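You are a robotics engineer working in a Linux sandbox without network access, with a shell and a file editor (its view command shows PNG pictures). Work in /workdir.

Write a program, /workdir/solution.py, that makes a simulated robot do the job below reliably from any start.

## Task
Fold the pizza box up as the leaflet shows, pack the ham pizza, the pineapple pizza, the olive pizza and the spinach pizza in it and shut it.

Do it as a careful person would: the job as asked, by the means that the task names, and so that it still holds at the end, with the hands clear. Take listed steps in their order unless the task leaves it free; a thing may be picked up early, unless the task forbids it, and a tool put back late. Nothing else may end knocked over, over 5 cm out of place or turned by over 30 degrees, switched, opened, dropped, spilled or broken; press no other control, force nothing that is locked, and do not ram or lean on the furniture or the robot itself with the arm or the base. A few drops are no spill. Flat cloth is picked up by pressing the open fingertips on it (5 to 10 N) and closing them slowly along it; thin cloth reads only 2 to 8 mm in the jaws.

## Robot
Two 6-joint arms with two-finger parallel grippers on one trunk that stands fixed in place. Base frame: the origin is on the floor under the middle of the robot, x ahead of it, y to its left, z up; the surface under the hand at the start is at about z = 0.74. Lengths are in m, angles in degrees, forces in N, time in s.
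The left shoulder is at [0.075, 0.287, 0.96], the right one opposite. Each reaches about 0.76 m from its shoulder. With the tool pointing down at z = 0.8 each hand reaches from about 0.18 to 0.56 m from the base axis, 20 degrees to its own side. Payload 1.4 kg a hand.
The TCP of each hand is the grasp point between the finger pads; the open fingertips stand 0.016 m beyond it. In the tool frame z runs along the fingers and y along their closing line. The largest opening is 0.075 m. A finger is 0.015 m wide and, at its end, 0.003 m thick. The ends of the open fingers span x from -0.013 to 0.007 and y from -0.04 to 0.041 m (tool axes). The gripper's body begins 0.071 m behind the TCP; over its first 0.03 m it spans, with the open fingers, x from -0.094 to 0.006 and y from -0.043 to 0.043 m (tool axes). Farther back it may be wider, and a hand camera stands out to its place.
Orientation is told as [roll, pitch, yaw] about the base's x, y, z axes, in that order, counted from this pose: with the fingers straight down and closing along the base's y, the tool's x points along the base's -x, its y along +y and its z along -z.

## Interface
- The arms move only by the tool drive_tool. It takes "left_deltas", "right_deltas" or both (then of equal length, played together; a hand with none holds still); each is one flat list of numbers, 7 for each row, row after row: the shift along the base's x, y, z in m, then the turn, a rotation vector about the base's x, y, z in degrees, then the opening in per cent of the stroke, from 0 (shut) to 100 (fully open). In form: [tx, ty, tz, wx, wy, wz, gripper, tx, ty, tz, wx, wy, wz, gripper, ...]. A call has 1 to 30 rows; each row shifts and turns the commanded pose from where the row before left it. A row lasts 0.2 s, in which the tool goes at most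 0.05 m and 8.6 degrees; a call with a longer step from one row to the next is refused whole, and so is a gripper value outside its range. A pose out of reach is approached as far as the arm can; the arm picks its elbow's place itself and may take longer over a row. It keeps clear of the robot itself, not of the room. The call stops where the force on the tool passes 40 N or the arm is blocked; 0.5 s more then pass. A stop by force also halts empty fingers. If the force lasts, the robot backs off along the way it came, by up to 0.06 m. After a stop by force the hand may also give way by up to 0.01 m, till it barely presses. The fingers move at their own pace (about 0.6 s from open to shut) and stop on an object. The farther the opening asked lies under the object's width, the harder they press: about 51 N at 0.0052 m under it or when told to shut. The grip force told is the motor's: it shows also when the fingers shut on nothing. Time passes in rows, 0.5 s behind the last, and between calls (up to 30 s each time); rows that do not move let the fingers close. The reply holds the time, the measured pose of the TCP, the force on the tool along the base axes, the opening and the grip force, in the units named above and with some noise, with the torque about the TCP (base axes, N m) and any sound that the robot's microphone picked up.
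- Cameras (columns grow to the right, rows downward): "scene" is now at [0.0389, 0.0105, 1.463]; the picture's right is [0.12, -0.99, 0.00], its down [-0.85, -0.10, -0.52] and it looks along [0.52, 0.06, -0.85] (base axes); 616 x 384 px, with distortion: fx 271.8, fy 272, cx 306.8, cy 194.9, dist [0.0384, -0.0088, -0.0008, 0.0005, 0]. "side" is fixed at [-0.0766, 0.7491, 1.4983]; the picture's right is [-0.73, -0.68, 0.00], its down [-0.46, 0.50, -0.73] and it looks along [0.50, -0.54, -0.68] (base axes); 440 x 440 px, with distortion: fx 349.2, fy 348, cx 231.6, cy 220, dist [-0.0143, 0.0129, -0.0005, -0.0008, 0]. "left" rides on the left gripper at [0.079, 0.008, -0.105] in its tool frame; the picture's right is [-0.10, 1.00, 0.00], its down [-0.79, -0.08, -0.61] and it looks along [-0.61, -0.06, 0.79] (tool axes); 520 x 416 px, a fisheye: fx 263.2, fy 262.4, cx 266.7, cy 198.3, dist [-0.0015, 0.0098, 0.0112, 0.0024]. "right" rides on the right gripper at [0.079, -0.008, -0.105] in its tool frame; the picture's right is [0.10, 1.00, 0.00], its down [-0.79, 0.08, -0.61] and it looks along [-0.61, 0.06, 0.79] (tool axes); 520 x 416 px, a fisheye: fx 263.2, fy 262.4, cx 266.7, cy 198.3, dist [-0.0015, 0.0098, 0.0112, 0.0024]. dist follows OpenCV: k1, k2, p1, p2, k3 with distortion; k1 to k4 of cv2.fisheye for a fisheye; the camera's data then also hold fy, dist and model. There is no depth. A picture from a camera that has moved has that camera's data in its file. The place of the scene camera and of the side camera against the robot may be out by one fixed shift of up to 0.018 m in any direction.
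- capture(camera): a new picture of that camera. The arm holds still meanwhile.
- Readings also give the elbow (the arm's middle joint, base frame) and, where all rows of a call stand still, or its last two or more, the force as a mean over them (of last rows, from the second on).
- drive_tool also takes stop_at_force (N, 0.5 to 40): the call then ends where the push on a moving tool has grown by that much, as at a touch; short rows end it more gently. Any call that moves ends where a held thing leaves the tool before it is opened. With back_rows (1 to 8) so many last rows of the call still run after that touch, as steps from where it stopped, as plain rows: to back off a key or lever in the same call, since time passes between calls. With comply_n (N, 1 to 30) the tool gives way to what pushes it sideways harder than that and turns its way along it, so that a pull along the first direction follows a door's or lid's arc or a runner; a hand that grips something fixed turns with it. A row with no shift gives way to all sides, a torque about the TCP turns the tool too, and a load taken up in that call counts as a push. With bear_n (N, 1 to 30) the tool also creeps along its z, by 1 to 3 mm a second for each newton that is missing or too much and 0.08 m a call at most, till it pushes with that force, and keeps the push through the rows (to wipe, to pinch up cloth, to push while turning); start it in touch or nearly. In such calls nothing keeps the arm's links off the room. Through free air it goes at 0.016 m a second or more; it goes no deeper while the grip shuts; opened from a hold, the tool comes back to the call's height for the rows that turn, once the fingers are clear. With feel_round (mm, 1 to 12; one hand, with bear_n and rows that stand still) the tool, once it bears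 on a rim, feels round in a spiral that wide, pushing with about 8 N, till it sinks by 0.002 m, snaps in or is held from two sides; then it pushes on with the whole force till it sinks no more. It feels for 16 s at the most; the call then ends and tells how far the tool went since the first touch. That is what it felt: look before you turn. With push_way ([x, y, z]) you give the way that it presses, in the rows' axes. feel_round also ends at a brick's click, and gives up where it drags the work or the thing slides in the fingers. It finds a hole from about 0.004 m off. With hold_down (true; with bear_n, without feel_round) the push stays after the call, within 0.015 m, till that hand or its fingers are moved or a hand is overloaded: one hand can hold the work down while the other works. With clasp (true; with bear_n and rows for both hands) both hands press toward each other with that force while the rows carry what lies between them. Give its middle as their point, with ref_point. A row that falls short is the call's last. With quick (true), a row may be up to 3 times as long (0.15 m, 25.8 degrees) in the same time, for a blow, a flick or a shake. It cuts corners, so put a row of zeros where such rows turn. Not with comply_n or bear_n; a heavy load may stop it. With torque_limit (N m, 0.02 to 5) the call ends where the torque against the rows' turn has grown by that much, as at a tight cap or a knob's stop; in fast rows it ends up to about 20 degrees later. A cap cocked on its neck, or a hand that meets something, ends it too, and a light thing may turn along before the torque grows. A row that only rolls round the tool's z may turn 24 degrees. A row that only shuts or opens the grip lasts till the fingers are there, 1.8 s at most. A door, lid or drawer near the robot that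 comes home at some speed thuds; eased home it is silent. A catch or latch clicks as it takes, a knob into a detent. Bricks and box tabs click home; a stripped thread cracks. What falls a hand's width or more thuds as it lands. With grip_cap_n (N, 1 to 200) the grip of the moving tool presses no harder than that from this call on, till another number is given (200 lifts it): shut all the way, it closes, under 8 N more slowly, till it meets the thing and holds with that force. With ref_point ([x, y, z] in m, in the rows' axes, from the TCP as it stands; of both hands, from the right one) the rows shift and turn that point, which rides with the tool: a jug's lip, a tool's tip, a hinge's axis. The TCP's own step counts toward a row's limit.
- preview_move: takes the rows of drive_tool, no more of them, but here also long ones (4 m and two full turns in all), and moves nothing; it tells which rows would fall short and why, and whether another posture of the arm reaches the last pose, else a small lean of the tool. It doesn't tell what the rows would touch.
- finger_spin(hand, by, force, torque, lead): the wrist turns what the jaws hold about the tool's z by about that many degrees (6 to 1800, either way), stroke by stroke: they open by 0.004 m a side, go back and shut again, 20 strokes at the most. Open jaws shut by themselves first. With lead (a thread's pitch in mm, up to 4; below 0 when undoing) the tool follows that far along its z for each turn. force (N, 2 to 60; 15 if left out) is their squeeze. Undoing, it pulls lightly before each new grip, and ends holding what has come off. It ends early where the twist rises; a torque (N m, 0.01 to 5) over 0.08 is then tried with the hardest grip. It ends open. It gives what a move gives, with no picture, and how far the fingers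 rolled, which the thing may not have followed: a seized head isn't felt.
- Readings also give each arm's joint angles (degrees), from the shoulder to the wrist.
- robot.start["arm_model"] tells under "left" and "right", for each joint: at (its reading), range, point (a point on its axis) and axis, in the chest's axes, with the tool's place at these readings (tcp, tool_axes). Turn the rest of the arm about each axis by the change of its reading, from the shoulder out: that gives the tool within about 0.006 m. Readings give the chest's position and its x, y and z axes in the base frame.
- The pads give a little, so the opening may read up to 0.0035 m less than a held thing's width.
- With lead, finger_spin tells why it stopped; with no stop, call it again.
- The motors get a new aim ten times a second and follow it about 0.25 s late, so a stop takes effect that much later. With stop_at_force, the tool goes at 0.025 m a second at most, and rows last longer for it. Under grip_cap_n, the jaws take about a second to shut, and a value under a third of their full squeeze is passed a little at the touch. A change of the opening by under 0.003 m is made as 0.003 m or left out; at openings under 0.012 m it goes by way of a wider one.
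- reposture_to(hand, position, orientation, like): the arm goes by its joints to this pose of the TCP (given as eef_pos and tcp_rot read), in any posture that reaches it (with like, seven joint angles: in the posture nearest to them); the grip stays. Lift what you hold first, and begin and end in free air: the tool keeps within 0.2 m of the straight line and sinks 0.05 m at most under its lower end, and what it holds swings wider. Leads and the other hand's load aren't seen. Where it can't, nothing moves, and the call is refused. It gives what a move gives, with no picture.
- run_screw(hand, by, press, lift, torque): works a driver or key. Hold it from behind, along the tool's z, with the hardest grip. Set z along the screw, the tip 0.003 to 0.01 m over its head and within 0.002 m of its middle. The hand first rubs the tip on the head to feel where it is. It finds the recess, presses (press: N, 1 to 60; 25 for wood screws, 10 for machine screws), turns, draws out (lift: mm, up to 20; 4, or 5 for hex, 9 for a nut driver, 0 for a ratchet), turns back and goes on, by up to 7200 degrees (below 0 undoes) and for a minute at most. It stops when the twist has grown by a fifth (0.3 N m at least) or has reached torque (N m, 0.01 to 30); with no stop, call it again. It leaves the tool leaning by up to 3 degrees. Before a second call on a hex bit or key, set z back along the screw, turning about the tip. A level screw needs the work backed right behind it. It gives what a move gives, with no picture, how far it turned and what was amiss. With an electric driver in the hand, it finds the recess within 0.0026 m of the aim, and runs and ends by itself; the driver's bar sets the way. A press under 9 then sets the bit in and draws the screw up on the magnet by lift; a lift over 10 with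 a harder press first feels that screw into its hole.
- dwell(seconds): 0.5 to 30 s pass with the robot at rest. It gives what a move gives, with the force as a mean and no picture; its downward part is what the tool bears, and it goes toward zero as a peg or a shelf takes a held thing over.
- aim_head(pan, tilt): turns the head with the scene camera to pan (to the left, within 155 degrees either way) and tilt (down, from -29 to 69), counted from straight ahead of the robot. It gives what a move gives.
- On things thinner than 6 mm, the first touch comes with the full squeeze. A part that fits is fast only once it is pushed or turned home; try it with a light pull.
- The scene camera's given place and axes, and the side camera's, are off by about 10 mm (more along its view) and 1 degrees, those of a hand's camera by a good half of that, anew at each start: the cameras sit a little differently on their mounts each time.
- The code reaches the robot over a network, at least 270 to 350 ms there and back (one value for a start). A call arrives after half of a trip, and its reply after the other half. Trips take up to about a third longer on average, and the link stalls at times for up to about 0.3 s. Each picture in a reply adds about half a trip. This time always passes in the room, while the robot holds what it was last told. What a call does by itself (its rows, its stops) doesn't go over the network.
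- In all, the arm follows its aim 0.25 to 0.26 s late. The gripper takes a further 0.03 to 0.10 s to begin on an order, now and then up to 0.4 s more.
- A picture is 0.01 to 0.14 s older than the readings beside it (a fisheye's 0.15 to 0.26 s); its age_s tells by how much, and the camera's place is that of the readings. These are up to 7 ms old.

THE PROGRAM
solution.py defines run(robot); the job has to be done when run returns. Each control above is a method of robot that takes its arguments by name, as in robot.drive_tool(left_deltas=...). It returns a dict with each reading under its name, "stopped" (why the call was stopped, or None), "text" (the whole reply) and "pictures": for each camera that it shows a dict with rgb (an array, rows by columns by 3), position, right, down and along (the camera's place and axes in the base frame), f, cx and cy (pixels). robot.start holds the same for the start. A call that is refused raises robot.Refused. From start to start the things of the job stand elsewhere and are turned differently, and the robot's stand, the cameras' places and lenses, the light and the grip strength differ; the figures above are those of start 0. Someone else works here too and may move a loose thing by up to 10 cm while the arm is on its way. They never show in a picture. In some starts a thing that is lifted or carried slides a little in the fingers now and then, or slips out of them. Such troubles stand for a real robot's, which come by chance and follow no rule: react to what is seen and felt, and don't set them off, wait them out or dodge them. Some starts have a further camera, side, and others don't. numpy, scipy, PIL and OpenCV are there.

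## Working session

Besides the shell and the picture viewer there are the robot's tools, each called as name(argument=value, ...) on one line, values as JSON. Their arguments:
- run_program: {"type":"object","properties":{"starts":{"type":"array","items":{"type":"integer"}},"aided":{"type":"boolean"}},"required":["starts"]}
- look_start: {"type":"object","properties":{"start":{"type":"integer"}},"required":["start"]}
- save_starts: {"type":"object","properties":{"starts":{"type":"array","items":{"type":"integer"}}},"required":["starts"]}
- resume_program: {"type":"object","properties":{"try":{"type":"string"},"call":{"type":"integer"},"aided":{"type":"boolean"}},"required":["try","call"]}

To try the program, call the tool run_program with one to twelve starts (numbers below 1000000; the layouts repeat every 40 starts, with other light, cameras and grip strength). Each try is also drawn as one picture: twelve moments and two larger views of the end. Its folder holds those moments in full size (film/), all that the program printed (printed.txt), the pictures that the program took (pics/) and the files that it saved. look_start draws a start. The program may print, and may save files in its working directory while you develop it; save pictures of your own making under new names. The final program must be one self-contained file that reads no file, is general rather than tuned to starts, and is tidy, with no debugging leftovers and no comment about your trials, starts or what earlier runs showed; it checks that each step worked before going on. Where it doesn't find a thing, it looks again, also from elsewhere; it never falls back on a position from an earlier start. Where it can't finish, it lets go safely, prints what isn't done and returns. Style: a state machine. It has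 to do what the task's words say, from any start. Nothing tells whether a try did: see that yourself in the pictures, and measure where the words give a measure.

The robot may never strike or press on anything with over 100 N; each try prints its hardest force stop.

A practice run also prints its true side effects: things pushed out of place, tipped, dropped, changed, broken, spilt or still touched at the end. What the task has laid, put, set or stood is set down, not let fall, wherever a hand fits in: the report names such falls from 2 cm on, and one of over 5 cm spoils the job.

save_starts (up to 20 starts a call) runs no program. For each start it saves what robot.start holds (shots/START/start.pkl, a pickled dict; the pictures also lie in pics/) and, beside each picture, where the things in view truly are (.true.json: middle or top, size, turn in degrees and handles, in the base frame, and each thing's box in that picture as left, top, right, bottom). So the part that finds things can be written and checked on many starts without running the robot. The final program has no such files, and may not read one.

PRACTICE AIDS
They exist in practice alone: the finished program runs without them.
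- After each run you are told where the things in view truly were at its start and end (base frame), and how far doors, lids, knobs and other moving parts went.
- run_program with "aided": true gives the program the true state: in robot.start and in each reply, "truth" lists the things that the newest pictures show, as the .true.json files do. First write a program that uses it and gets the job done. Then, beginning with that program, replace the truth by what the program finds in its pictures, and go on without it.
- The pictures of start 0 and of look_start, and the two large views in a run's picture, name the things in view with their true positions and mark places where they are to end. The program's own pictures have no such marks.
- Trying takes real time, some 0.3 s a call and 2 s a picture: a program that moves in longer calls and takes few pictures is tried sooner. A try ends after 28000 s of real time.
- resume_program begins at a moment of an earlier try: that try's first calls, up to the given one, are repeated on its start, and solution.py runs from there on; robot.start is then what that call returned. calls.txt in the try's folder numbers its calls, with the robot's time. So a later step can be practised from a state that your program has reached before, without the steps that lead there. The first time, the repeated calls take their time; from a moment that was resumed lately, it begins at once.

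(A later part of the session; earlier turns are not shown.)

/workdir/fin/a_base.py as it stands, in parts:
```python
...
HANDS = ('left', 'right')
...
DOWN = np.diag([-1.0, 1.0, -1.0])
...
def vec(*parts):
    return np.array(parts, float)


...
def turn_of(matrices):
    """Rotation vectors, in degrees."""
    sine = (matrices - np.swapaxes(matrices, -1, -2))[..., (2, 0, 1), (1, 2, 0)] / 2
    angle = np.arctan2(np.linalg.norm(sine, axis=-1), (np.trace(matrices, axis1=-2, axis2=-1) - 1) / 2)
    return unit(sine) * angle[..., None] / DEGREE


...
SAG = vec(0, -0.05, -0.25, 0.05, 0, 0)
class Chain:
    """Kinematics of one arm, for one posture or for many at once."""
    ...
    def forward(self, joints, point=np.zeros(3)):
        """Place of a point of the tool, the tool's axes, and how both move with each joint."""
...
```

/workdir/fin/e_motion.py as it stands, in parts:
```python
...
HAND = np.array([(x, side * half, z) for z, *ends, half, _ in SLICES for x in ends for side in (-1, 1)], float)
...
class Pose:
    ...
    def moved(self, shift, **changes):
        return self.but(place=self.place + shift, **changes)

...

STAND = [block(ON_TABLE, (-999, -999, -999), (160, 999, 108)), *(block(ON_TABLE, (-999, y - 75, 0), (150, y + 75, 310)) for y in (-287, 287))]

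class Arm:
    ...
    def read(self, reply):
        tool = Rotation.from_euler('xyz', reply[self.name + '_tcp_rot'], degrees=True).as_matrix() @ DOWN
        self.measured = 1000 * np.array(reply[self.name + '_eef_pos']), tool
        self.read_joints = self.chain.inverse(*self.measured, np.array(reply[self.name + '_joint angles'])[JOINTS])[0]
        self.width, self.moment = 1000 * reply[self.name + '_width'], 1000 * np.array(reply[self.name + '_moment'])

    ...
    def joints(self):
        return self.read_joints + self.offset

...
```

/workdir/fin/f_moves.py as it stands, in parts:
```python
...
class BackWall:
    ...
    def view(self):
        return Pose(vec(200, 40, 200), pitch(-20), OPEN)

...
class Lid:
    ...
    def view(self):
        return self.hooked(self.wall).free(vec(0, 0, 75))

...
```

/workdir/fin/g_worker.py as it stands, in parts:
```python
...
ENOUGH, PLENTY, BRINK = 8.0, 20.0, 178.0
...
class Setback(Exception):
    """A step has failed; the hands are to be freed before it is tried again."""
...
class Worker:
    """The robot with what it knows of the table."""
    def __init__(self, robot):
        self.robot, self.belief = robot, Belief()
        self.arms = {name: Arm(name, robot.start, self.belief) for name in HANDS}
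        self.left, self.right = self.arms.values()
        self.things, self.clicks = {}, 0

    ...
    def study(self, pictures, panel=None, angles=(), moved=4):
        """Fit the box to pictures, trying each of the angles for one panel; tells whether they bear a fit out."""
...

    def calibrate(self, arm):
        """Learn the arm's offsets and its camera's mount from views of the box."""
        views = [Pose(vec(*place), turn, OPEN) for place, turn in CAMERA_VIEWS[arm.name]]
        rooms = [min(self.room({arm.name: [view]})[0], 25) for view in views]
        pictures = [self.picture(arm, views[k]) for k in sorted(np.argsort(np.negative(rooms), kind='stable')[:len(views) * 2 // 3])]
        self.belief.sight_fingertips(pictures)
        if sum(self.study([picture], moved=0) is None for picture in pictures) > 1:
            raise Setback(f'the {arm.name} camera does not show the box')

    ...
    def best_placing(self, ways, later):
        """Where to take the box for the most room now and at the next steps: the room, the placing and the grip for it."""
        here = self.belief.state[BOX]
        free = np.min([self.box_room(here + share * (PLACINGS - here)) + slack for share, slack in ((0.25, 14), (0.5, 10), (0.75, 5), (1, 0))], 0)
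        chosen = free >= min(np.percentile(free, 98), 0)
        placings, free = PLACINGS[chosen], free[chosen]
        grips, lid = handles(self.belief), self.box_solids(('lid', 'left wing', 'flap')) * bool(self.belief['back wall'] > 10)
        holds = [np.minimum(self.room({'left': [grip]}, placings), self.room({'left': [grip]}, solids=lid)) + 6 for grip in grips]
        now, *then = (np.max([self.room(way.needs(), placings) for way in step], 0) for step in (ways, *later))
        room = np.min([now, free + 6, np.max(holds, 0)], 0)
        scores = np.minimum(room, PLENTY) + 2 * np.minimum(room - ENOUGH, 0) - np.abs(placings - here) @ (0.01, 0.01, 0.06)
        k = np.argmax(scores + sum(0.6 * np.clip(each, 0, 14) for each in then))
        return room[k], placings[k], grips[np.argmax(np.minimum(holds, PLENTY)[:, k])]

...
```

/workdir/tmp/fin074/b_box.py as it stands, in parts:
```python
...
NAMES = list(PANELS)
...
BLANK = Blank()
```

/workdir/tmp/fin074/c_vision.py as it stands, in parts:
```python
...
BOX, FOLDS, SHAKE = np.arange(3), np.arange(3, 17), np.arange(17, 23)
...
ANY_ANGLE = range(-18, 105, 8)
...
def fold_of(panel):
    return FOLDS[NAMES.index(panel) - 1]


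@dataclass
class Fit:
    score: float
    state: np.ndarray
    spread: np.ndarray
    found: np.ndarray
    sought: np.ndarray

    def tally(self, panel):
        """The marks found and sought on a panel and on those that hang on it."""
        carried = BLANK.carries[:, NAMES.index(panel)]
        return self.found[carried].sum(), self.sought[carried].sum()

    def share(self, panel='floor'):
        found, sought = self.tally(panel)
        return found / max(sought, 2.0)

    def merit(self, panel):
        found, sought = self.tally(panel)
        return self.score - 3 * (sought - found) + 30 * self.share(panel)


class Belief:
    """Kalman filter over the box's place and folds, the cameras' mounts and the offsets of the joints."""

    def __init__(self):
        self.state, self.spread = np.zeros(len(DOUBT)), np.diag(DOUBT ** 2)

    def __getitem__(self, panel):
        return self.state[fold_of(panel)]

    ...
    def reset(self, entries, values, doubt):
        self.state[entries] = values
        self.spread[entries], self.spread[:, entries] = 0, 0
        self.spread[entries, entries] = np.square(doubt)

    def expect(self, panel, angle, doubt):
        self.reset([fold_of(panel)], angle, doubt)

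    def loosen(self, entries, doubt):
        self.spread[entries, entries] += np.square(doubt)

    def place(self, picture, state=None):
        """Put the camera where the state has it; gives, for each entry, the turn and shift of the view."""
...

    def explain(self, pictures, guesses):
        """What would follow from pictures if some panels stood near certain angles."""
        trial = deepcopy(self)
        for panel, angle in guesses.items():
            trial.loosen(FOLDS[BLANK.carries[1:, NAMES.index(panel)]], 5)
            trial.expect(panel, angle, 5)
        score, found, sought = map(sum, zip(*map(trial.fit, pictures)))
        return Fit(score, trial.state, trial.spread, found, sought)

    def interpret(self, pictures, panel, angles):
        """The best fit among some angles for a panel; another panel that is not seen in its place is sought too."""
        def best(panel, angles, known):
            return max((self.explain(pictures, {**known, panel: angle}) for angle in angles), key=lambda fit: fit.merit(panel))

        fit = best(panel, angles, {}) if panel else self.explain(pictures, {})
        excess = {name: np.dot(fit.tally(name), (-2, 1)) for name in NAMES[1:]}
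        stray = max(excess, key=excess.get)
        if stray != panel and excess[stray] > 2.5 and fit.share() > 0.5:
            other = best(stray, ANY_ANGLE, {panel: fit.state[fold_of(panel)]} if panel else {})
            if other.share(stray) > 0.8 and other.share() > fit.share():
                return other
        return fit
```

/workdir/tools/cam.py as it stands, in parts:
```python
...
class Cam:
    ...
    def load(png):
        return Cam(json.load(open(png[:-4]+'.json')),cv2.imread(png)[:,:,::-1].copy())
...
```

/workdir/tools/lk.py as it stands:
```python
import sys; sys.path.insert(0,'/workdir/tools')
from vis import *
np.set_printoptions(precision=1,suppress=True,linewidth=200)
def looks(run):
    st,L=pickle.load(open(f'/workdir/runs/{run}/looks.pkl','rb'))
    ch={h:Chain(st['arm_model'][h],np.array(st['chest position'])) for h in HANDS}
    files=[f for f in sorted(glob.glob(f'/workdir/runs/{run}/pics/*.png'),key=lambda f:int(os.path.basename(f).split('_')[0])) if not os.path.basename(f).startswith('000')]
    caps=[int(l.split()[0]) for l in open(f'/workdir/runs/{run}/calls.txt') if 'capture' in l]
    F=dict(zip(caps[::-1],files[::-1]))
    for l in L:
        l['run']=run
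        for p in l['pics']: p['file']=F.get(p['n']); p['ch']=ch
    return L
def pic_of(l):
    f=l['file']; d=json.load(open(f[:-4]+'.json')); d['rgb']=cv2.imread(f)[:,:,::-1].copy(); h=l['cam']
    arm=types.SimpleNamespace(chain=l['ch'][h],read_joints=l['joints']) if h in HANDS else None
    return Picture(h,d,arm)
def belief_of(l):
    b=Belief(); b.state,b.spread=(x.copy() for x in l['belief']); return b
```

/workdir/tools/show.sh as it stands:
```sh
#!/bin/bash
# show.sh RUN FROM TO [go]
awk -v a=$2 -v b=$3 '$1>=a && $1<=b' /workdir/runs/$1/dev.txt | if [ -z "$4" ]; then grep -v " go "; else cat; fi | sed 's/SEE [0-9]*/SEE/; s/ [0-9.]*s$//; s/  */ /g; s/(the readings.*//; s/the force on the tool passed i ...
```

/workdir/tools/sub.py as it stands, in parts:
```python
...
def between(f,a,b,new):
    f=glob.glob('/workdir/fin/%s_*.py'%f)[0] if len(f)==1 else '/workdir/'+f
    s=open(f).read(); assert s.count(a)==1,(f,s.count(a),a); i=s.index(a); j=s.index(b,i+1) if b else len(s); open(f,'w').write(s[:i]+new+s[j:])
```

```bash
cd /workdir && awk '$1>=762 && $1<=781' runs/076_start35/dev.txt | sed 's/  */ /g' | cut -c1-170; grep -h "would meet" runs/07[246]_start*/dev.txt | grep -o "would meet.*" | cut -c1-60 | sort | uniq -c
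```

```text
762 SEE 762 left flap sh 0.88 0.85 a=13 err [-13.9 3.6 1.1] ls+4 lfe-4 rfe-7 lbe+5 flap-12 3.3s
762 STROKE flap 14 1831s
763 go L[270 13 64] e[1 -1 -8] F[-9 5 1] w73/0 | 
764 do L[270 12 24] e[1 -2 -8] F[-1 0 -1] w73/0 | 
765 do L[271 14 12] e[2 1 4] F[-1 0 -3] w73/0 | 
766 do L[265 15 -2] e[0 2 -5] F[-6 1 -18] w73/0 | 
767 do L[282 16 -2] e[1 3 -5] F[-2 -2 -20] w33/7 | 193 99 21 flap=70
768 do L[290 15 91] e[5 -5 1] F[0 1 4] w74/0 | 190 97 20 rw=88 flap=36
769 go L[249 15 90] e[-2 -3 -5] F[-6 5 1] w74/0 | 
772 go L[331 17 92] e[-1 -4 -3] F[10 -6 2] w74/0 | 
774 SEE 774 left flap sh 0.88 0.81 a=19 err [-14.6 3.8 1.1] ls+4 lfe-4 rfe-6 lbe+5 flap-16 3.7s
775 CHECKPOINT LID_EDGES
775 CARRY [200. 100. 20.] [35. 94. 28.]
776 go L[24 71 109] e[2 -2 -4] F[-5 3 -1] w74/0 | 
778 SEE 778 left sh 0.79 err [-15.3 5.2 0.9] ls+4 lfe-4 rfe-6 lbe+5 iw-3 flap-15 0.2s
779 !! ed as far as the arm can: row 7 (row 7: the arm would meet the robot's body; short by 0.005 m and 0.0 degrees)
779 go L[25 98 80] e[4 -7 -3] F[-4 2 1] w40/0 | 
780 !! hed as far as the arm can: row 1 (row 1: the arm would meet the robot's body; short by 0.02 m and 1.0 degrees)
780 PRINT Setback in folding up the wings and the flap of the lid: the left hand falls short
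780 SETBACK ls=89 rs=89 lfe=90 rfe=90 lbe=92 rbe=90 fw=90 wt=82 iw=97 lw=96 rw=88 flap=36
781 do L[76 79 168] e[3 -4 -3] F[3 -2 2] w60/0 | 
      2 would meet the other arm; short by 0.001 m and 8.0 degrees)
      1 would meet the other arm; short by 0.004 m and 8.0 degrees)
      1 would meet the other arm; short by 0.005 m and 8.0 degrees)
      1 would meet the other arm; short by 0.006 m and 8.0 degrees)
      1 would meet the other arm; short by 0.01 m and 4.0 degrees)
      1 would meet the other arm; short by 0.011 m and 2.0 degrees)
      1 would meet the other arm; short by 0.022 m and 2.0 degrees)
      1 would meet the other arm; short by 0.024 m and 3.0 degrees)
      2 would meet the robot's body; short by 0.004 m and 0.0 degree
      2 would meet the robot's body; short by 0.004 m and 1.0 degree
      3 would meet the robot's body; short by 0.005 m and 0.0 degree
      1 would meet the robot's body; short by 0.005 m and 1.0 degree
      3 would meet the robot's body; short by 0.006 m and 0.0 degree
      3 would meet the robot's body; short by 0.006 m and 1.0 degree
      2 would meet the robot's body; short by 0.007 m and 0.0 degree
      2 would meet the robot's body; short by 0.007 m and 1.0 degree
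      3 would meet the robot's body; short by 0.008 m and 0.0 degree
      1 would meet the robot's body; short by 0.008 m and 1.0 degree
      1 would meet the robot's body; short by 0.008 m and 3.0 degree
      3 would meet the robot's body; short by 0.009 m and 0.0 degree
      2 would meet the robot's body; short by 0.009 m and 1.0 degree
      1 would meet the robot's body; short by 0.009 m and 3.0 degree
      2 would meet the robot's body; short by 0.01 m and 1.0 degrees
      1 would meet the robot's body; short by 0.011 m and 0.0 degree
      1 would meet the robot's body; short by 0.011 m and 1.0 degree
      1 would meet the robot's body; short by 0.011 m and 3.0 degree
      1 would meet the robot's body; short by 0.012 m and 1.0 degree
      1 would meet the robot's body; short by 0.012 m and 3.0 degree
      4 would meet the robot's body; short by 0.013 m and 0.0 degree
      1 would meet the robot's body; short by 0.013 m and 1.0 degree
      1 would meet the robot's body; short by 0.013 m and 3.0 degree
      2 would meet the robot's body; short by 0.013 m and 4.0 degree
      2 would meet the robot's body; short by 0.014 m and 0.0 degree
      3 would meet the robot's body; short by 0.014 m and 1.0 degree
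      3 would meet the robot's body; short by 0.015 m and 0.0 degree
      2 would meet the robot's body; short by 0.015 m and 1.0 degree
      2 would meet the robot's body; short by 0.016 m and 0.0 degree
      1 would meet the robot's body; short by 0.016 m and 2.0 degree
      1 would meet the robot's body; short by 0.017 m and 0.0 degree
      1 would meet the robot's body; short by 0.018 m and 0.0 degree
      2 would meet the robot's body; short by 0.02 m and 0.0 degrees
      1 would meet the robot's body; short by 0.02 m and 1.0 degrees
      1 would meet the robot's body; short by 0.02 m and 3.0 degrees
      1 would meet the robot's body; short by 0.021 m and 0.0 degree
      1 would meet the robot's body; short by 0.021 m and 3.0 degree
      1 would meet the robot's body; short by 0.021 m and 4.0 degree
      2 would meet the robot's body; short by 0.022 m and 0.0 degree
      1 would meet the robot's body; short by 0.022 m and 2.0 degree
      1 would meet the robot's body; short by 0.022 m and 3.0 degree
      1 would meet the robot's body; short by 0.023 m and 3.0 degree
      1 would meet the robot's body; short by 0.024 m and 0.0 degree
      2 would meet the robot's body; short by 0.024 m and 1.0 degree
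      1 would meet the robot's body; short by 0.025 m and 4.0 degree
      2 would meet the robot's body; short by 0.026 m and 0.0 degree
      1 would meet the robot's body; short by 0.026 m and 1.0 degree
      1 would meet the robot's body; short by 0.026 m and 2.0 degree
      1 would meet the robot's body; short by 0.027 m and 0.0 degree
      1 would meet the robot's body; short by 0.027 m and 5.0 degree
      2 would meet the robot's body; short by 0.028 m and 1.0 degree
      2 would meet the robot's body; short by 0.028 m and 2.0 degree
      1 would meet the robot's body; short by 0.028 m and 5.0 degree
      3 would meet the robot's body; short by 0.029 m and 1.0 degree
      1 would meet the robot's body; short by 0.03 m and 0.0 degrees
      1 would meet the robot's body; short by 0.031 m and 1.0 degree
      1 would meet the robot's body; short by 0.031 m and 4.0 degree
      1 would meet the robot's body; short by 0.032 m and 1.0 degree
      1 would meet the robot's body; short by 0.032 m and 2.0 degree
      9 would meet the robot's body; short by 0.033 m and 1.0 degree
      2 would meet the robot's body; short by 0.033 m and 2.0 degree
      1 would meet the robot's body; short by 0.033 m and 3.0 degree
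      1 would meet the robot's body; short by 0.033 m and 4.0 degree
     12 would meet the robot's body; short by 0.034 m and 1.0 degree
      7 would meet the robot's body; short by 0.035 m and 1.0 degree
      2 would meet the robot's body; short by 0.036 m and 1.0 degree
      1 would meet the robot's body; short by 0.041 m and 1.0 degree
      1 would meet the robot's body; short by 0.044 m and 7.0 degree
      1 would meet the robot's body; short by 0.045 m and 1.0 degree
      1 would meet the robot's body; short by 0.046 m and 3.0 degree
      1 would meet the robot's body; short by 0.048 m and 8.0 degree
```

```bash
cd /workdir && cat tools/plan.py; cat tools/fake2.py; cat build.sh
```

```text
from vis import *
import time
LAY=pickle.load(open('tmp/layouts.pkl','rb'))
class P(Job):
    def carry(s,placing,grip):
        s.belief.state[BOX]=placing; s.txt+=' >%d,%d,%d'%tuple(placing)
    def arrange(s,ways,later=(),name=''):
        w=Job.arrange(s,ways,later); s.txt+=' %s%d:%d'%(name,[w is x for x in ways].index(True),s.room(w.needs())[0]); return w
def make(s,k=0):
    st=pickle.load(open(f'shots/{s}/start.pkl','rb')); j=P(types.SimpleNamespace(start=st)); j.txt=''; l=LAY[s]
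    j.belief.state[BOX]=l['box']; lf=l['leaflet'] if l['sure'] else vec(560,380,0)
    for h in HANDS: j.belief.state[OFFSET[h]]=k*vec(0,-.65,.8,-1,0,0)
    import vis
    vis.find_board=lambda p:(l["board"],1); vis.find_leaflet=lambda p:(lf,1)
    j.place_things(Picture('scene',st['pictures']['scene'])); return j
def sim(s,k):
    j=make(s,k); E=lambda n,a:j.belief.expect(n,a,1)
    j.arrange(side_walls(LEFT),name='ls'); E('left side',88)
    j.arrange(side_walls(RIGHT),[[Ear(x,BACK)] for x in (LEFT,RIGHT)],'rs'); E('right side',88)
    ears=[Ear(RIGHT,BACK),Ear(LEFT,BACK),Ear(RIGHT,FRONT),Ear(LEFT,FRONT)]; steps=[[e] for e in ears]+[inner_walls(),hooks()]
    for i,e in enumerate(ears): j.arrange([e],steps[i+1:i+3],''.join(w[0] for w in e.panel.split())); E(e.panel,90)
    j.arrange(inner_walls(),[hooks(),[FrontWall()]],'iw'); E('inner wall',90); j.arrange(hooks(),[[FrontWall()]],'hk'); E('front wall',33)
    j.arrange([FrontWall()],name='fw'); E('front wall',89); E('wall top',88)
    steps=[wings(LEFT),wings(RIGHT),lid_flaps()]
    for i,f in enumerate(steps): j.arrange(f,steps[i+1:],['lw','rw','fl'][i]); E(f[0].panel,88)
    j.arrange([BackWall()],[slots(*SLOT_PLACES[0]),slots(*SLOT_PLACES[-1])],'bw'); E('back wall',39)
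    for p in SLOT_PLACES: j.arrange(slots(*p),[slots(*SLOT_PLACES[-1])],'p')
    j.arrange(j.lids(),name='lid')
    print(s,LAY[s]['box'].round(),j.txt,flush=True)
if __name__=='__main__':
    for s in map(int,sys.argv[2:]): t=time.time(); sim(s,float(sys.argv[1])); print('   %.0fs'%(time.time()-t))
"""Smoke test of the built solution.py (dev or final) with perfect tracking and stubbed looks."""
import sys,os,pickle
LAY=pickle.load(open('/workdir/tmp/layouts.pkl','rb')); S=int(sys.argv[1]); st=pickle.load(open(f'/workdir/shots/{S}/start.pkl','rb'))
exec(compile(open('/workdir/solution.py').read(),'/workdir/solution.py','exec')); os.makedirs('/workdir/tmp/fk',exist_ok=True); os.chdir('/workdir/tmp/fk')
src=open('/workdir/tools/fake.py').read(); exec(src[src.index('class Fake'):src.index('class J(')])
exec(src[src.index('class J('):src.index('    def level')].replace('class J(Job)','class J'))
for n in ('study','spot_pizzas','picture'): setattr(Job,n,getattr(J,n))
_i=Job.__init__
def init(s,robot): R.job=s; _i(s,robot)
Job.__init__=init
l=LAY[S]; find_box=lambda p,b:(l['box'],1); find_board=lambda p:(l['board'],1); find_leaflet=lambda p:(l['leaflet'] if l['sure'] else vec(560,380,0),1)
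Belief.sight_fingertips=lambda *a:True
R=Fake(st); run(R); sys.stdout.write('t=%d calls=%d miss=%.1f state=%s %s\n'%(R.t,R.n,R.worst,R.job.state.name,dict(R.job.setbacks)))
#!/bin/bash
# build.sh STOP_AFTER MAX_SETBACKS SPLIT   (no arguments: the final program)
cd /workdir; cat fin/[a-h]_*.py > solution.py
if [ -n "$1" ]; then cat src/dev3.py >> solution.py; echo "STOP_AFTER, MAX_SETBACKS, SPLIT = '$1', ${2:-2}, ${3:-5}" >> solution.py; [ -f exp3.py ] && cat exp3.py >> solution.py; fi
python3 -m py_compile solution.py && wc -l solution.py
```

```bash
cd /workdir && cat tools/fake.py; cat > tools/t43.py <<'E'
# STAND clearance of read poses at calls that were refused for the body
from lk import *
import re
out=[]
for d in sorted(glob.glob('/workdir/runs/07[246]_start*')):
    txt=open(d+'/dev.txt').read(); ns=[int(m[1]) for m in re.finditer(r"(?m)^(\d+) !!.*robot's body",txt)]
    if not ns or not os.path.exists(d+'/joints.pkl'): continue
    st,_=pickle.load(open(d+'/looks.pkl','rb')); ch={h:Chain(st['arm_model'][h],np.array(st['chest position'])) for h in HANDS}
    J={j['n']:j for j in pickle.load(open(d+'/joints.pkl','rb'))}; seen=set()
    for n in ns:
        if n not in J: continue
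        j=J[n]; p,t,_=ch[j['h']].forward(j['read']+SAG); pts=p+HAND@t.T; c=[((pts@N.T-o).max(-1)) for N,o in STAND]; k=np.unravel_index(np.argmin(c),np.shape(c))
        key=tuple((p/15).round())
        if key in seen: continue
        seen.add(key); print(d[-11:],n,j['h'][0],p.round(),turn_of(t@DOWN).round(),'clear %.0f'%np.min(c),k[0],HAND[k[1]],pts[k[1]].round())
E
python3 tools/t43.py | head -30
```

```text
"""Kinematic smoke test: perfect tracking, looks stubbed."""
from plan import *
class Fake:
    class Refused(Exception): pass
    def __init__(s,st):
        s.start=st; s.ch={h:Chain(st['arm_model'][h],np.array(st['chest position'])) for h in HANDS}; s.r={k:v for k,v in st.items()}; s.r['stopped']=None; s.r['left_moment']=[0,0,0]; s.r['text']='heard: click'; s.t=0; s.n=0
        s.cmd={h:[1000*np.array(st[h+'_eef_pos']),Rotation.from_euler('xyz',st[h+'_tcp_rot'],degrees=True).as_matrix()@DOWN] for h in HANDS}; s.q={h:np.array(st[h+'_joint angles'])[JOINTS] for h in HANDS}; s.worst=0
    def drive_tool(s,grip_cap_n=200,**k):
        for h in HANDS:
            if h+'_deltas' not in k: continue
            rows=np.reshape(k[h+'_deltas'],(-1,7)); assert 0<len(rows)<=30; s.t+=0.2*len(rows)+0.9; s.n+=1
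            for r in rows:
                assert np.linalg.norm(r[:3])<=0.05 and np.linalg.norm(r[3:6])<=8.6 and 0<=r[6]<=100
                s.cmd[h]=[s.cmd[h][0]+1000*r[:3],rotation(r[3:6])@s.cmd[h][1]]; s.q[h],m=s.ch[h].inverse(*s.cmd[h],s.q[h],limits=s.ch[h].limits); s.worst=max(s.worst,m)
            a=s.job.arms[h]; q=s.q[h] if not a.want.push.any() else a.wanted; p,R,_=s.ch[h].forward(q); q7=np.zeros(7); q7[JOINTS]=q
            s.r.update({h+'_eef_pos':p/1000,h+'_tcp_rot':Rotation.from_matrix(R@DOWN).as_euler('xyz',degrees=True),h+'_joint angles':q7,h+'_width':a.want.gap/1000})
        return s.r
    def aim_head(s,**k): return s.r
    def dwell(s,**k): return s.r
    def capture(s,camera): s.t+=0.6; return s.r
class J(Job):
    def study(s,picture,panel=None,angles=(),moved=4):
        if panel and len(angles)>2: s.belief.expect(panel,min(max(angles)-(25 if max(angles)<85 else 8),90),1)
        if panel=='lid' and len(angles)>5: s.belief.expect('lid',90,1)
        if panel=='front wall' and s.state.name=='LOCK' and len(angles)==1: s.belief.expect(panel,33,1)
        if panel=='front wall' and s.state.name=='FRONT_WALL' and len(angles)>2: s.belief.expect(panel,min(s.belief[panel],33),1)
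        return Fit(0,0,0,np.full(15,5.),np.full(15,5.))
    def spot_pizzas(s,picture,middle,reach):
        o,A=s.belief.frame()
        if reach==100: return [(o+A@vec(*p,3)) for p in SLOT_PLACES[:len(s.packed)+1]]
        return [(s.board[0]+s.board[1]@vec(*p,10)) for p in [(45,45),(-45,45),(45,-45),(-45,-45)][len(s.packed):]]
    def picture(s,arm=None,view=None,frame=None):
        if view: s.travel(arm,view,frame)
        return Picture('scene',s.robot.start['pictures']['scene'])
    def level(s,flap): return 2.4
    def step(s):
        old=s.state; Job.step(s); print(old.name,'%ds'%s.robot.t,s.robot.n,'miss %.1f'%s.robot.worst,s.belief.state[:3].round()); s.robot.worst=0
for s in map(int,sys.argv[1:]):
    import vis; l=LAY[s]; vis.find_box=lambda p,b:(l['box'],1); vis.find_board=lambda p:(l['board'],1); vis.find_leaflet=lambda p:(l['leaflet'] if l['sure'] else vec(560,380,0),1)
    Belief.sight_fingertips=lambda *a:True
    r=Fake(pickle.load(open(f'shots/{s}/start.pkl','rb'))); j=r.job=J(r); j.run()
/072_start0 776 l [223. 242. 856.] [-1. -4.  3.] clear -41 2 [ 104.   20. -125.] [109. 258. 972.]
/072_start2 927 l [ 150. -251.  897.] [-14.  -8.   5.] clear -46 1 [104. -20. -96.] [  34. -258.  980.]
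072_start21 936 l [185. 217. 868.] [-1.  9. 11.] clear -14 2 [ 68.  20. -96.] [129. 226. 973.]
/072_start7 700 l [241. 315. 826.] [-0. -6.  2.] clear -26 2 [ 104.   20. -125.] [124. 331. 939.]
/072_start7 927 l [226. 321. 896.] [ 0. -4.  2.] clear -36 2 [ 104.  -20. -125.] [ 114.  297. 1013.]
074_start11 611 l [208. 300. 793.] [-1.  6.  9.] clear -38 2 [104.  20. -96.] [112. 306. 898.]
074_start12 211 r [313. 149. 776.] [  3. -25. -14.] clear 4 0 [ 104.  -20. -125.] [164. 156. 843.]
074_start12 748 l [204. 293. 783.] [-1.  8. 11.] clear -37 2 [104.  20. -96.] [113. 297. 893.]
074_start15 204 r [305. 162. 791.] [  8. -26. -29.] clear 9 0 [ 104.  -20. -125.] [159. 195. 857.]
074_start16 827 l [158. 238. 947.] [ -3.  -2. -31.] clear -13 2 [104.  20. -96.] [  77.  314. 1037.]
074_start16 904 l [126. 228. 957.] [ -2.  -0. -34.] clear -24 2 [ 6.  8. -2.] [126. 238. 959.]
074_start19 245 r [306. 101. 787.] [  8. -24. -22.] clear 9 0 [ 104.  -20. -125.] [159. 116. 857.]
074_start19 829 l [158. 338. 914.] [ -1.  -1. -23.] clear -16 2 [   6.  -45. -101.] [ 134.  300. 1015.]
074_start19 857 l [154. 335. 911.] [ -0.   1. -23.] clear -18 2 [ 68. -20. -96.] [  85.  344. 1007.]
074_start19 906 l [157. 339. 913.] [ -1.  -0. -22.] clear -16 2 [   6.  -45. -101.] [ 134.  300. 1014.]
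076_start33 959 l [ 180. -158.  786.] [11. -1.  3.] clear 6 1 [ 104.  -20. -125.] [  77. -206.  903.]
076_start33 961 l [ 184. -155.  770.] [13. -1.  3.] clear 4 1 [ 104.  -20. -125.] [  80. -208.  885.]
076_start35 779 l [195. 179. 841.] [-3. -8. 20.] clear 9 2 [   6.   45. -101.] [159. 222. 937.]
076_start35 790 l [195. 188. 842.] [-2. -8. 20.] clear 9 2 [   6.   45. -101.] [159. 229. 939.]
```

```bash
cd /workdir && for d in runs/076_start*; do echo -n "${d##*start}:$(grep -o CLICK $d/dev.txt | wc -l) "; done; echo; tools/show.sh 076_start32 572 691 | grep -v "| $" | cut -c1-105
```

```text
1:2 2:2 3:2 32:0 33:2 34:2 35:2 36:2 37:2 38:2 39:2 4:0 
572 CHECKPOINT LOCK
572 CARRY [420. 100. 10.] [35. 94. 28.]
575 SEE left sh 0.89 err [ 5.4 17.4 1.7] wt-76 iw+83
578 do L[35 110 29] e[2 0 1] F[5 -2 -1] w2/28 | 451 114 14 ls=88
579 do L[35 110 26] e[2 -1 -2] F[-6 3 3] w2/28 | 421 84 8 
580 do L[42 108 95] e[9 -3 2] F[1 -1 3] w26/0 | ls=85
583 SEE left sh 0.89 err [ 5.8 14.4 2.1] wt-75 iw+83
583 ARRANGE FrontWall 0 room 11
589 SEE left front wall sh 0.85 0.71 a=30 err [ 3.6 14.3 1.8] wt-70 iw+80
596 do L[-108 54 26] e[2 -3 4] F[0 5 5] w75/0 | fw=45
597 do L[-104 55 25] e[1 -3 -1] F[7 -5 -3] w75/0 | fw=50
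598 do L[-100 55 29] e[0 -2 1] F[2 8 9] w75/0 | fw=60
599 do L[-93 56 31] e[1 -2 2] F[9 -3 -2] w75/0 | lfe=88 rfe=92 fw=76 wt=75
600 do L[-86 57 32] e[3 -1 3] F[13 -3 -2] w75/0 | lfe=100 rfe=108 fw=91 wt=68
602 do L[-87 62 29] e[5 6 0] F[4 0 -7] w50/2 | 425 86 7 rfe=105 wt=69
603 !! stopped in row 2 (right hand):  40 N (the reading
605 do L[-87 61 31] e[5 6 2] F[6 0 3] w43/2 | 427 86 6 rs=86 wt=74 iw=8
606 do L[-88 59 32] e[2 4 4] F[7 -2 1] w37/1 | ls=89 rs=90 rfe=102 wt=85 iw=12
607 !! stopped in row 5 (left hand): the held thing left the tool; the commanded pose is now the 
609 do L[-88 57 28] e[1 3 1] F[10 -5 -12] w30/4 | lfe=91 rfe=91 wt=99 iw=21
610 !! stopped in row 4 (left hand): the held thing left the tool; the commanded pose is now the 
612 do L[-88 55 23] e[1 0 -2] F[3 -3 -8] w25/5 | ls=91 iw=46
613 do L[-88 54 21] e[1 0 -1] F[6 -5 -9] w20/6 | iw=57
615 do L[-81 58 16] e[1 3 13] F[2 -4 -31] w21/17 | lfe=90
616 !! stopped in row 2 (left hand):  40 N 
618 do L[-77 58 3] e[6 3 0] F[1 0 -20] w26/24 | fw=89 wt=94 iw=66
619 do R[-5 -59 77] e[-4 4 -9] F[0 -1 3] w0/0 | iw=68
621 do L[-79 57 4] e[3 2 1] F[3 -1 -12] w19/34 | ls=88 wt=77 iw=91
622 do L[-82 55 4] e[1 0 1] F[4 -5 -12] w16/14 | wt=73 iw=99
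623 do L[-77 -59 62] e[0 -4 8] F[2 -5 -25] w16/20 | wt=71 iw=101
625 do L[-80 -55 55] e[-3 -1 1] F[-2 1 -33] w16/7 | 428 84 7 
634 do L[-80 -55 55] e[-2 -1 1] F[3 -4 -34] w14/13 | iw=103
635 do L[-74 -53 146] e[1 -1 -3] F[0 0 3] w75/0 | 426 81 7 
641 SEE left front wall sh 0.88 0.90 a=86 err [ 4. 14.8 1.9] rs-5 lfe-4 rfe-10 wt+23 iw-18
648 do L[-78 -52 62] e[0 -1 8] F[2 -7 -24] w14/14 | 426 79 8 
660 do L[-74 -48 146] e[3 -1 -3] F[-1 -1 2] w75/0 | 425 76 8 
666 SEE left front wall sh 0.90 0.94 a=87 err [ 4.1 14.8 1.4] rs-4 lfe-3 rfe-9 wt+19 iw-15
673 do L[-78 -53 62] e[-1 -1 8] F[2 -7 -25] w14/14 | iw=104
678 do L[-82 -47 55] e[-4 3 1] F[1 -4 -33] w13/8 | 424 74 9 
685 do L[-74 -52 145] e[2 -3 -4] F[0 0 3] w75/0 | 422 73 9 
691 SEE left front wall sh 0.89 0.93 a=87 err [ 4.6 15.1 1.9] lfe-4 rfe-7 wt+16 iw-12
691 == LOCK 1554s [422 73 9] ls=88 rs=88 lfe=90 rfe=90 fw=89 wt=70 iw=104
```

```bash
cd /workdir && tools/show.sh 076_start35 371 392 go | cut -c1-105; for s in 1 37 39; do echo "-- $s"; n=$(grep "== PACK" runs/076_start$s/dev.txt | cut -d' ' -f1); tools/show.sh 076_start$s $((n+1)) $((n+44)) go | cut -c1-125 | head -34; done
```

```text
371 do R[-9 -65 82] e[3 1 -7] F[-9 -5 -1] w0/44 | 
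371 == EARS 922s [458 119 0] lfe=87 rfe=84 lbe=94 rbe=91
372 go R[-218 -576 243] e[0 3 3] F[-5 2 -3] w75/0 | 
373 CHECKPOINT INNER_WALL
373 ARRANGE Flap inner wall 1 room 10
374 go L[-87 27 86] e[10 2 -9] F[-6 2 -1] w75/0 | 
377 go L[-176 28 90] e[1 4 -5] F[-5 2 0] w75/0 | 
379 SEE left sh 0.90 err [-16.8 7.5 0.8] 
379 STROKE inner wall 1
380 go L[-149 32 56] e[-1 8 -7] F[-2 -1 -3] w75/0 | 
381 do L[-148 30 16] e[0 6 -7] F[-1 0 -3] w75/0 | 
382 !! stopped in row 1 (left hand):  40 N 
382 PRINT Setback in creasing the inner wall: stopped in row 1 (left hand):  40 N 
382 SETBACK ls=84 rs=83 lfe=87 rfe=84 lbe=94 rbe=91
383 do L[-181 27 110] e[8 -10 5] F[1 0 3] w75/0 | 
384 go L[-218 340 241] e[0 -1 1] F[5 3 4] w75/0 | 
387 SEE scene sh 0.94 err [-12.8 7.9 0.9] 
388 CHECKPOINT INNER_WALL
388 ARRANGE Flap inner wall 1 room 8
389 go L[-96 22 94] e[0 -2 -1] F[-1 -1 -3] w75/0 | 
392 go L[-175 23 95] e[0 -1 0] F[-6 2 1] w75/0 | 
-- 1
846 CHECKPOINT SHUT
846 ARRANGE Lid 0 room 19
847 go L[257 1 160] e[9 -7 -31] F[9 -6 3] w75/0 | 
849 SEE left back wall sh 0.88 0.92 a=38 err [-8.6 3.5 -0.3] ls+3 lfe+9 rfe+7 fw+10 iw+7
850 go R[-19 -228 103] e[4 0 3] F[4 0 2] w75/0 | 
852 SEE right sh 0.90 err [-15. 0.2 -0.6] ls+5 lfe+9 rfe+7 fw+10 iw+7
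853 go L[268 2 104] e[1 -1 -55] F[0 1 1] w75/0 | 
854 do L[269 2 106] e[2 -1 -8] F[-11 9 -1] w75/0 | 
855 do L[0 8 141] e[0 3 -3] F[-4 5 -2] w75/0 | lid=41
857 SEE right lid sh 0.91 0.86 a=37 err [-16.5 -1.4 -0.7] ls+5 lfe+9 rfe+7 fw+10 iw+7 bw+54 rw-3
858 do L[4 7 129] e[19 -1 17] F[-3 -2 -9] w75/1 | 317 92 21 
860 SEE right lid sh 0.98 0.96 a=40 err [-14.6 1. -0.3] ls+5 lfe+9 rfe+7 fw+10 iw+7 bw+53 rw-3
861 do L[17 4 114] e[42 -6 45] F[2 -6 -18] w55/5 | 302 82 22 bw=91 rw=80 flap=82
862 do L[31 4 249] e[7 -8 4] F[-1 0 2] w75/0 | 257 62 21 rbe=93 lid=20 flap=77
863 go R[37 -223 100] e[0 0 0] F[-5 -1 0] w75/0 | 
866 go L[-60 63 189] e[2 -1 -1] F[0 5 -1] w75/0 | 
868 SEE left lid FAIL err [45.4 31. -0.3] ls+5 lfe+9 rfe+7 rbe-5 fw+10 iw+7 lid+21
868 SEE left lid FAIL err [45.4 31. -0.3] ls+5 lfe+9 rfe+7 rbe-5 fw+10 iw+7 bw-49 lid+21
868 PRINT Setback in shutting the lid: the lid is not where it should be
868 SETBACK ls=91 rs=89 lfe=90 rfe=90 lbe=94 rbe=93 fw=89 wt=87 iw=92 bw=91 lid=20 lw=91 rw=79 flap=77
869 go L[127 376 236] e[0 -1 -4] F[6 2 4] w75/0 | bw=42
870 do R[45 -229 200] e[9 2 1] F[0 -1 2] w75/0 | 
871 go R[-201 -479 241] e[2 2 1] F[-3 4 -2] w75/0 | 
874 SEE scene FAIL err [ 31.3 -223.7 -24. ] ls+5 lfe+9 rfe+7 rbe-5 fw+10 iw+7 lid+21
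875 go R[-158 -429 102] e[2 0 2] F[-3 4 -1] w75/0 | 
878 go L[-132 -126 188] e[3 1 -2] F[-1 -8 3] w75/0 | 
880 SEE left lid FAIL err [ 31.3 -223.7 -24. ] ls+5 lfe+9 rfe+7 rbe-5 fw+10 iw+7 bw+46 lid+21
880 SEE left lid FAIL err [ 31.3 -223.7 -24. ] ls+5 lfe+9 rfe+7 rbe-5 fw+10 iw+7 lid+21
880 PRINT Setback in shutting the lid: the lid is not where it should be
880 SETBACK ls=91 rs=89 lfe=90 rfe=90 lbe=93 rbe=93 fw=89 wt=87 iw=92 bw=42 lid=20 lw=91 rw=79 flap=77
881 go L[130 377 239] e[4 -1 -1] F[-6 -1 -2] w75/0 | 
882 do R[-155 -441 205] e[8 -6 3] F[0 0 1] w75/0 | 
883 go R[-202 -481 241] e[1 0 1] F[2 -5 4] w75/0 | 
886 SEE scene FAIL err [ 98. -222. -15.] ls+5 lfe+9 rfe+7 rbe-5 fw+10 iw+7 lid+21
-- 37
748 CHECKPOINT SHUT
748 CARRY [320. 40. 30.] [35. 94. 28.]
749 go R[-182 -461 242] e[0 1 2] F[-1 -1 4] w75/0 | 
750 go L[30 60 111] e[-2 -1 -2] F[1 -1 -4] w75/0 | 
752 SEE left sh 0.93 err [ 0.3 -5.8 -0.9] lfe-4 wt+13 iw-10
753 go L[32 87 80] e[-4 0 -3] F[-3 5 1] w40/0 | 
754 do L[30 88 23] e[-6 0 -5] F[0 1 -2] w40/0 | 
755 do L[31 89 28] e[1 0 0] F[3 -1 3] w2/28 | 335 28 10 
756 do L[29 88 30] e[2 1 2] F[-3 4 4] w2/28 | 325 51 31 
757 do L[31 78 99] e[6 -10 6] F[-1 -1 3] w26/0 | 
758 go L[24 57 111] e[-1 -1 -2] F[0 -7 1] w75/0 | 
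760 SEE left sh 0.92 err [-1.6 -6.9 -0.9] lfe-4 wt+13 iw-10
760 ARRANGE Lid 2 room 20
761 go L[251 -10 201] e[-1 -1 7] F[-5 5 -4] w75/0 | 
763 SEE left back wall sh 0.86 0.97 a=38 err [-1. -6.3 -0.9] lfe-4 rfe-4 lbe+4 wt+14 iw-9
764 go R[-23 -239 100] e[0 1 0] F[7 -1 0] w75/0 | 
766 SEE right sh 0.84 err [-4. -3.1 -1. ] ls+3 lfe-4 rfe-4 wt+14 iw-9
767 go L[269 -6 159] e[-4 -1 -3] F[0 0 -4] w75/0 | 
768 do L[269 -7 113] e[-5 -1 -4] F[-4 4 -2] w75/0 | 
769 do L[9 3 146] e[0 3 2] F[-3 3 -3] w75/0 | lid=39
771 SEE right lid sh 0.89 0.86 a=35 err [-10.3 -7.4 0.9] lfe-4 rfe-4 wt+14 iw-9 bw+53 lid-3 rw-4
772 do L[-9 3 115] e[1 0 3] F[0 0 -7] w75/1 | 313 39 33 lid=56
774 SEE right lid sh 0.96 0.93 a=58 err [-5.1 -2.1 -1.2] lfe-4 rfe-4 wt+14 iw-9 bw+50
775 !! stopped in row 5 (left hand): the held thing left the tool; the commanded pose is now the 
776 do L[-28 3 71] e[4 1 2] F[2 6 1] w54/2 | 312 37 33 lid=81 flap=109
778 do L[-18 4 55] e[4 2 2] F[-2 -3 -11] w75/0 | 302 31 34 lid=90 flap=90
779 do L[-15 -8 252] e[7 -10 7] F[-1 -5 2] w75/0 | 
780 go R[-15 -231 98] e[0 2 -2] F[-4 1 1] w75/0 | 
783 go L[-102 55 191] e[2 -1 1] F[0 6 -1] w75/0 | 
785 SEE left lid sh 0.81 0.71 a=88 err [-2.9 -3.7 -1. ] ls+4 lfe-4 rfe-4 wt+10 iw-7 bw+53 lw-3 flap-19
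786 go L[190 389 243] e[2 -1 3] F[0 0 4] w75/0 | 
787 go R[-325 -371 242] e[1 1 2] F[-3 4 -2] w75/0 | lbe=90
787 == SHUT 1816s [302 31 34] lbe=90 lid=90 flap=90
787 PRINT The box is folded, packed and shut.
-- 39
947 CHECKPOINT SHUT
947 ARRANGE Lid 2 room 31
948 !! ched as far as the arm can: row 16 (row 16: the arm would meet the other arm; short by 0.01 m and 4.0 degrees)
948 PRINT Setback in shutting the lid: the left hand falls short
948 SETBACK ls=90 rs=89 lfe=90 rfe=90 lbe=94 rbe=92 fw=89 wt=84 iw=96 bw=39 lw=91 rw=81 flap=75
949 go L[36 377 245] e[12 -7 5] F[-5 -1 -2] w75/0 | 
950 do R[-30 -34 209] e[8 6 1] F[1 0 2] w75/0 | 
951 go R[-266 -491 244] e[-5 0 4] F[-3 4 -2] w75/0 | 
954 SEE scene sh 0.96 err [-0.2 8.7 2.8] ls+3 lfe-5 wt+6
955 go R[-1 -229 101] e[0 -2 1] F[8 1 0] w75/0 | 
958 go L[-123 50 185] e[-8 -2 -5] F[-3 4 -2] w75/0 | 
960 SEE left lid FAIL err [-0.2 8.7 2.8] ls+3 lfe-5 wt+6 bw+49
960 SEE left lid sh 0.87 0.94 a=14 err [-2.4 5.1 2.1] ls+3 wt+7 bw-3 lid+15 lw+5
961 CHECKPOINT SHUT
961 ARRANGE Lid 2 room 28
962 go L[244 3 208] e[7 -11 -5] F[8 -5 4] w75/0 | 
964 SEE left back wall sh 0.78 0.80 a=36 err [-0.7 9.9 2.4] wt+9 lw+5 rw-4
965 go R[-2 -226 99] e[0 0 -1] F[-8 -1 0] w75/0 | 
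967 SEE right sh 0.75 err [-3.3 6.4 2.8] wt+9 lw+5 rw-4
968 go L[271 20 128] e[-8 0 -32] F[7 -4 2] w75/0 | 
969 do L[272 20 108] e[-6 -1 -7] F[-11 7 -1] w75/0 | 
970 do L[71 8 143] e[-2 0 0] F[-5 4 -3] w75/0 | 281 67 20 bw=91 lid=12
972 SEE right lid FAIL err [51.7 27.4 0.8] wt+9 lid-11 lw+5 rw-4
973 do L[52 4 132] e[7 -4 20] F[1 -2 -9] w75/0 | bw=82 lid=38
975 SEE right lid FAIL err [51.7 27.4 0.8] wt+9 bw+9 lid-38 lw+5 rw-4
976 !! stopped in row 5 (left hand): the held thing left the tool; the commanded pose is now the 
977 do L[51 1 119] e[27 -11 50] F[9 -10 -29] w54/4 | 287 64 20 rs=90 lbe=99 rbe=96 bw=71 lid=59 rw=86 flap=104
978 do L[41 0 252] e[7 -9 7] F[-1 0 2] w75/0 | 276 64 20 lid=29 rw=81 flap=76
979 go R[52 -225 99] e[0 2 -1] F[-7 -1 1] w75/0 | 
982 go L[-55 56 189] e[-3 -2 -1] F[-1 6 -3] w75/0 | 
984 SEE left lid FAIL err [56.7 30.4 0.8] lbe-4 wt+9 bw+17 lid-27 lw+6 rw-5
984 SEE left lid FAIL err [56.7 30.4 0.8] lbe-4 wt+9 bw-29 lid-27 lw+6 rw-5
984 PRINT Setback in shutting the lid: the lid is not where it should be
984 SETBACK ls=90 rs=90 lfe=90 rfe=90 lbe=99 rbe=94 fw=89 wt=84 iw=96 bw=71 lid=29 lw=90 rw=81 flap=76
```

```bash
cd /workdir && for d in runs/07[246]_start*; do grep -m1 "SEE.*scene" $d/dev.txt | awk '{printf "%s ", $5=="sh"?$6:$5}'; done; echo; cp -r fin tmp/fin076; python3 - <<'E'
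import sys; sys.path.insert(0,'tools'); from sub import *
# ---- vision
between('c','@dataclass\nclass Fit:','class Belief:','''@dataclass
class Fit:
    """What follows from pictures under a guess, with the marks found and sought on each panel."""
    panel: str
    state: np.ndarray
    spread: np.ndarray
    score: float
    found: np.ndarray
    sought: np.ndarray

    def tally(self, panel):
        """The marks found and sought on a panel and on those that hang on it."""
        carried = BLANK.carries[:, NAMES.index(panel)]
        return self.found[carried].sum(), self.sought[carried].sum()

    def share(self, panel='floor'):
        found, sought = self.tally(panel)
        return found / max(sought, 2.0)

    def sureness(self):
        return min(self.share(), self.share(self.panel))

    def merit(self):
        found, sought = self.tally(self.panel)
        return self.score - 3 * (sought - found) + 30 * self.share(self.panel)


''')
s=open('fin/c_vision.py').read(); i=s.index('    def explain(')
open('fin/c_vision.py','w').write(s[:i]+'''    def explain(self, pictures, guesses):
        """What would follow from pictures if some panels stood near certain angles."""
        trial = deepcopy(self)
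        for panel, angle in guesses.items():
            trial.loosen(FOLDS[BLANK.carries[1:, NAMES.index(panel)]], 5)
            trial.expect(panel, angle, 5)
        score, found, sought = map(sum, zip(*map(trial.fit, pictures)))
        return Fit(next(iter(guesses), 'floor'), trial.state, trial.spread, score, found, sought)

    def interpret(self, pictures, sought):
        """The best fit among some angles for the sought panels; another panel that is not seen in its place is sought too."""
        def best(choices):
            return max((self.explain(pictures, dict(zip(choices, angles))) for angles in product(*choices.values())), key=Fit.merit)

        fit = best(sought)
        excess = {name: np.dot(fit.tally(name), (-2, 1)) for name in NAMES[1:]}
        stray = max(excess, key=excess.get)
        if stray not in sought and excess[stray] > 2.5 and fit.share() > 0.5:
            other = best({stray: [angle for angle in ANY_ANGLE if abs(angle - self[stray]) < 60], **{panel: [fit.state[fold_of(panel)]] for panel in sought}})
            if other.share(stray) > 0.8 and other.tally(stray)[0] > 3 and other.share() > fit.share():
                return replace(other, panel=fit.panel)
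        return fit
''')
# ---- worker
between('g','    def study(','    def calibrate(','''    def study(self, pictures, sought=None, moved=4):
        """Fit the box to pictures, trying some angles for the sought panels; tells whether the pictures bear a fit out."""
        fits = []
        self.belief.loosen(FOLDS, [1.5 if abs(self.belief[panel]) > 8 and panel not in self.rigid else 0.3 for panel in NAMES[1:]])
        for doubt in (moved, 22):
            wider = deepcopy(self.belief)
            wider.loosen(BOX, (doubt, doubt, doubt / 3))
            fits.append(wider.interpret(pictures, sought or {}))
            if fits[0].sureness() > (0.9 if moved else 0.7):
                break
        fit = max(fits, key=Fit.merit)
        if fit.sureness() < 0.7:
            return None
        self.belief.state, self.belief.spread = fit.state, fit.spread
        return fit

    def look(self, arm, views, panel=None, angles=ANY_ANGLE, moved=4):
        """Find the box anew and measure a panel's angle, from other places if the first don't show it."""
        for shift, angles in ((0, angles), (vec(20, -15 * arm.side, 35), ANY_ANGLE)):
            pictures = [self.picture(arm, view.moved(shift)) for view in views]
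            if self.study(pictures, panel and {panel: angles}, moved):
                for picture in pictures:
                    self.belief.place(picture)
                return pictures
        raise Setback(f'the {panel or "box"} is not where it should be')

''')
sub('g',"self.things, self.clicks = {}, 0","self.things, self.rigid, self.clicks = {}, {}, 0")
sub('g',"grips[np.argmax(np.minimum(holds, PLENTY)[:, k])]","grips[np.argmax(np.minimum(holds, 35)[:, k])]")
sub('e',"(-999, y - 75, 0), (150, y + 75, 310)","(-999, y - 90, 0), (155, y + 90, 310)")
sub('e',"""self.width, self.moment = 1000 * reply[self.name + '_width'], 1000 * np.array(reply[self.name + '_moment'])""",
"""self.width, self.squeeze = 1000 * reply[self.name + '_width'], reply[self.name + '_grasp_force']
        self.moment = 1000 * np.array(reply[self.name + '_moment'])""")
E
cat > tools/seq.py <<'E'
# sequential replay of the inner wall looks with the wall top loosened / sought
from lk import *
import time
def work(a):
    run,mode=a; L=[l for l in looks(run) if l['panel']=='inner wall']; w=Worker.__new__(Worker); w.rigid={}; out=[]; prev=None
    for l in L:
        w.belief=belief_of(l); K=[fold_of('wall top'),fold_of('inner wall')]
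        if prev is not None: w.belief.reset(K[:1],prev,2)
        pics=[pic_of(p) for p in l['pics']]; sought={'inner wall':l['angles']}
        if mode==1: w.belief.loosen(K[:1],12)
        if mode==2: sought={'wall top':w.belief['wall top']+vec(0,30),'inner wall':l['angles']}
        f=w.study(pics,sought,4); prev=w.belief['wall top']
        out.append('%d/%d:%d/%d(%s)'%(*l['truth'][K],*w.belief.state[K],'%.2f'%f.sureness() if f else '-'))
    return '%s m%d '%(run[9:],mode)+' '.join(out)
if __name__=='__main__':
    from multiprocessing import Pool
    for r in Pool(2).imap(work,[(f'076_start{s}',m) for s in (4,32,38,37,1,36) for m in (1,2)]): print(r,flush=True)
E
time python3 tools/seq.py
```

```text
0.95 1.00 0.95 0.94 0.97 0.96 0.96 0.95 0.95 1.00 0.98 0.99 0.92 0.98 0.96 0.99 0.90 0.95 0.97 0.96 0.86 0.95 0.98 0.95 0.90 0.91 0.92 0.97 0.92 0.92 0.93 0.94 0.92 0.94 0.92 0.98 
4 m1 5/0:-4/8(0.87) 7/1:4/3(0.85) 16/2:-1/23(0.87) 21/4:11/12(0.88) 27/5:15/19(0.90) 60/6:41/27(0.87) 81/6:66/25(0.84)
4 m2 5/0:-2/7(0.87) 7/1:0/10(0.85) 16/2:0/23(0.87) 21/4:22/0(0.88) 27/5:21/12(0.91) 60/6:58/7(0.81) 81/6:65/27(0.86)
32 m1 5/-1:-6/12(0.87) 7/-1:-2/9(0.90) 7/-1:-2/9(0.92) 10/1:2/9(0.88) 19/4:11/12(0.89) 27/5:8/25(0.91) 78/6:8/25(-)
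32 m2 5/-1:-4/10(0.87) 7/-1:-2/9(0.92) 7/-1:-5/14(0.92) 10/1:-7/22(0.88) 19/4:13/14(0.89) 27/5:10/23(0.92) 78/6:54/30(0.87)
38 m1 5/1:2/3(0.89) 8/2:-8/21(0.91) 15/3:6/11(0.91) 23/5:11/19(0.93) 32/7:22/20(0.92) 32/7:19/21(0.91) 32/7:21/18(0.92) 77/8:55/32(0.89)
38 m2 5/1:1/4(0.90) 8/2:4/5(0.90) 15/3:3/15(0.93) 23/5:8/21(0.92) 32/7:14/25(0.94) 32/7:15/24(0.91) 32/7:19/19(0.90) 77/8:62/23(0.89)
37 m1 0/0:-7/9(0.89) 5/3:-2/10(0.85) 7/13:5/12(0.91) 7/25:7/20(0.90) 10/79:15/74(0.90)
37 m2 0/0:-4/6(0.88) 5/3:-5/16(0.85) 7/13:0/13(0.90) 7/25:4/20(0.89) 10/79:-1/92(0.88)
1 m1 3/5:-1/8(0.91) 5/7:7/3(0.89) 3/21:7/14(0.88) 5/34:0/42(0.90) 10/63:-12/84(0.87)
Still running in the background as job /tmp/bash_jobs.1000/1e10d61cabd7 (pid 15684).
```

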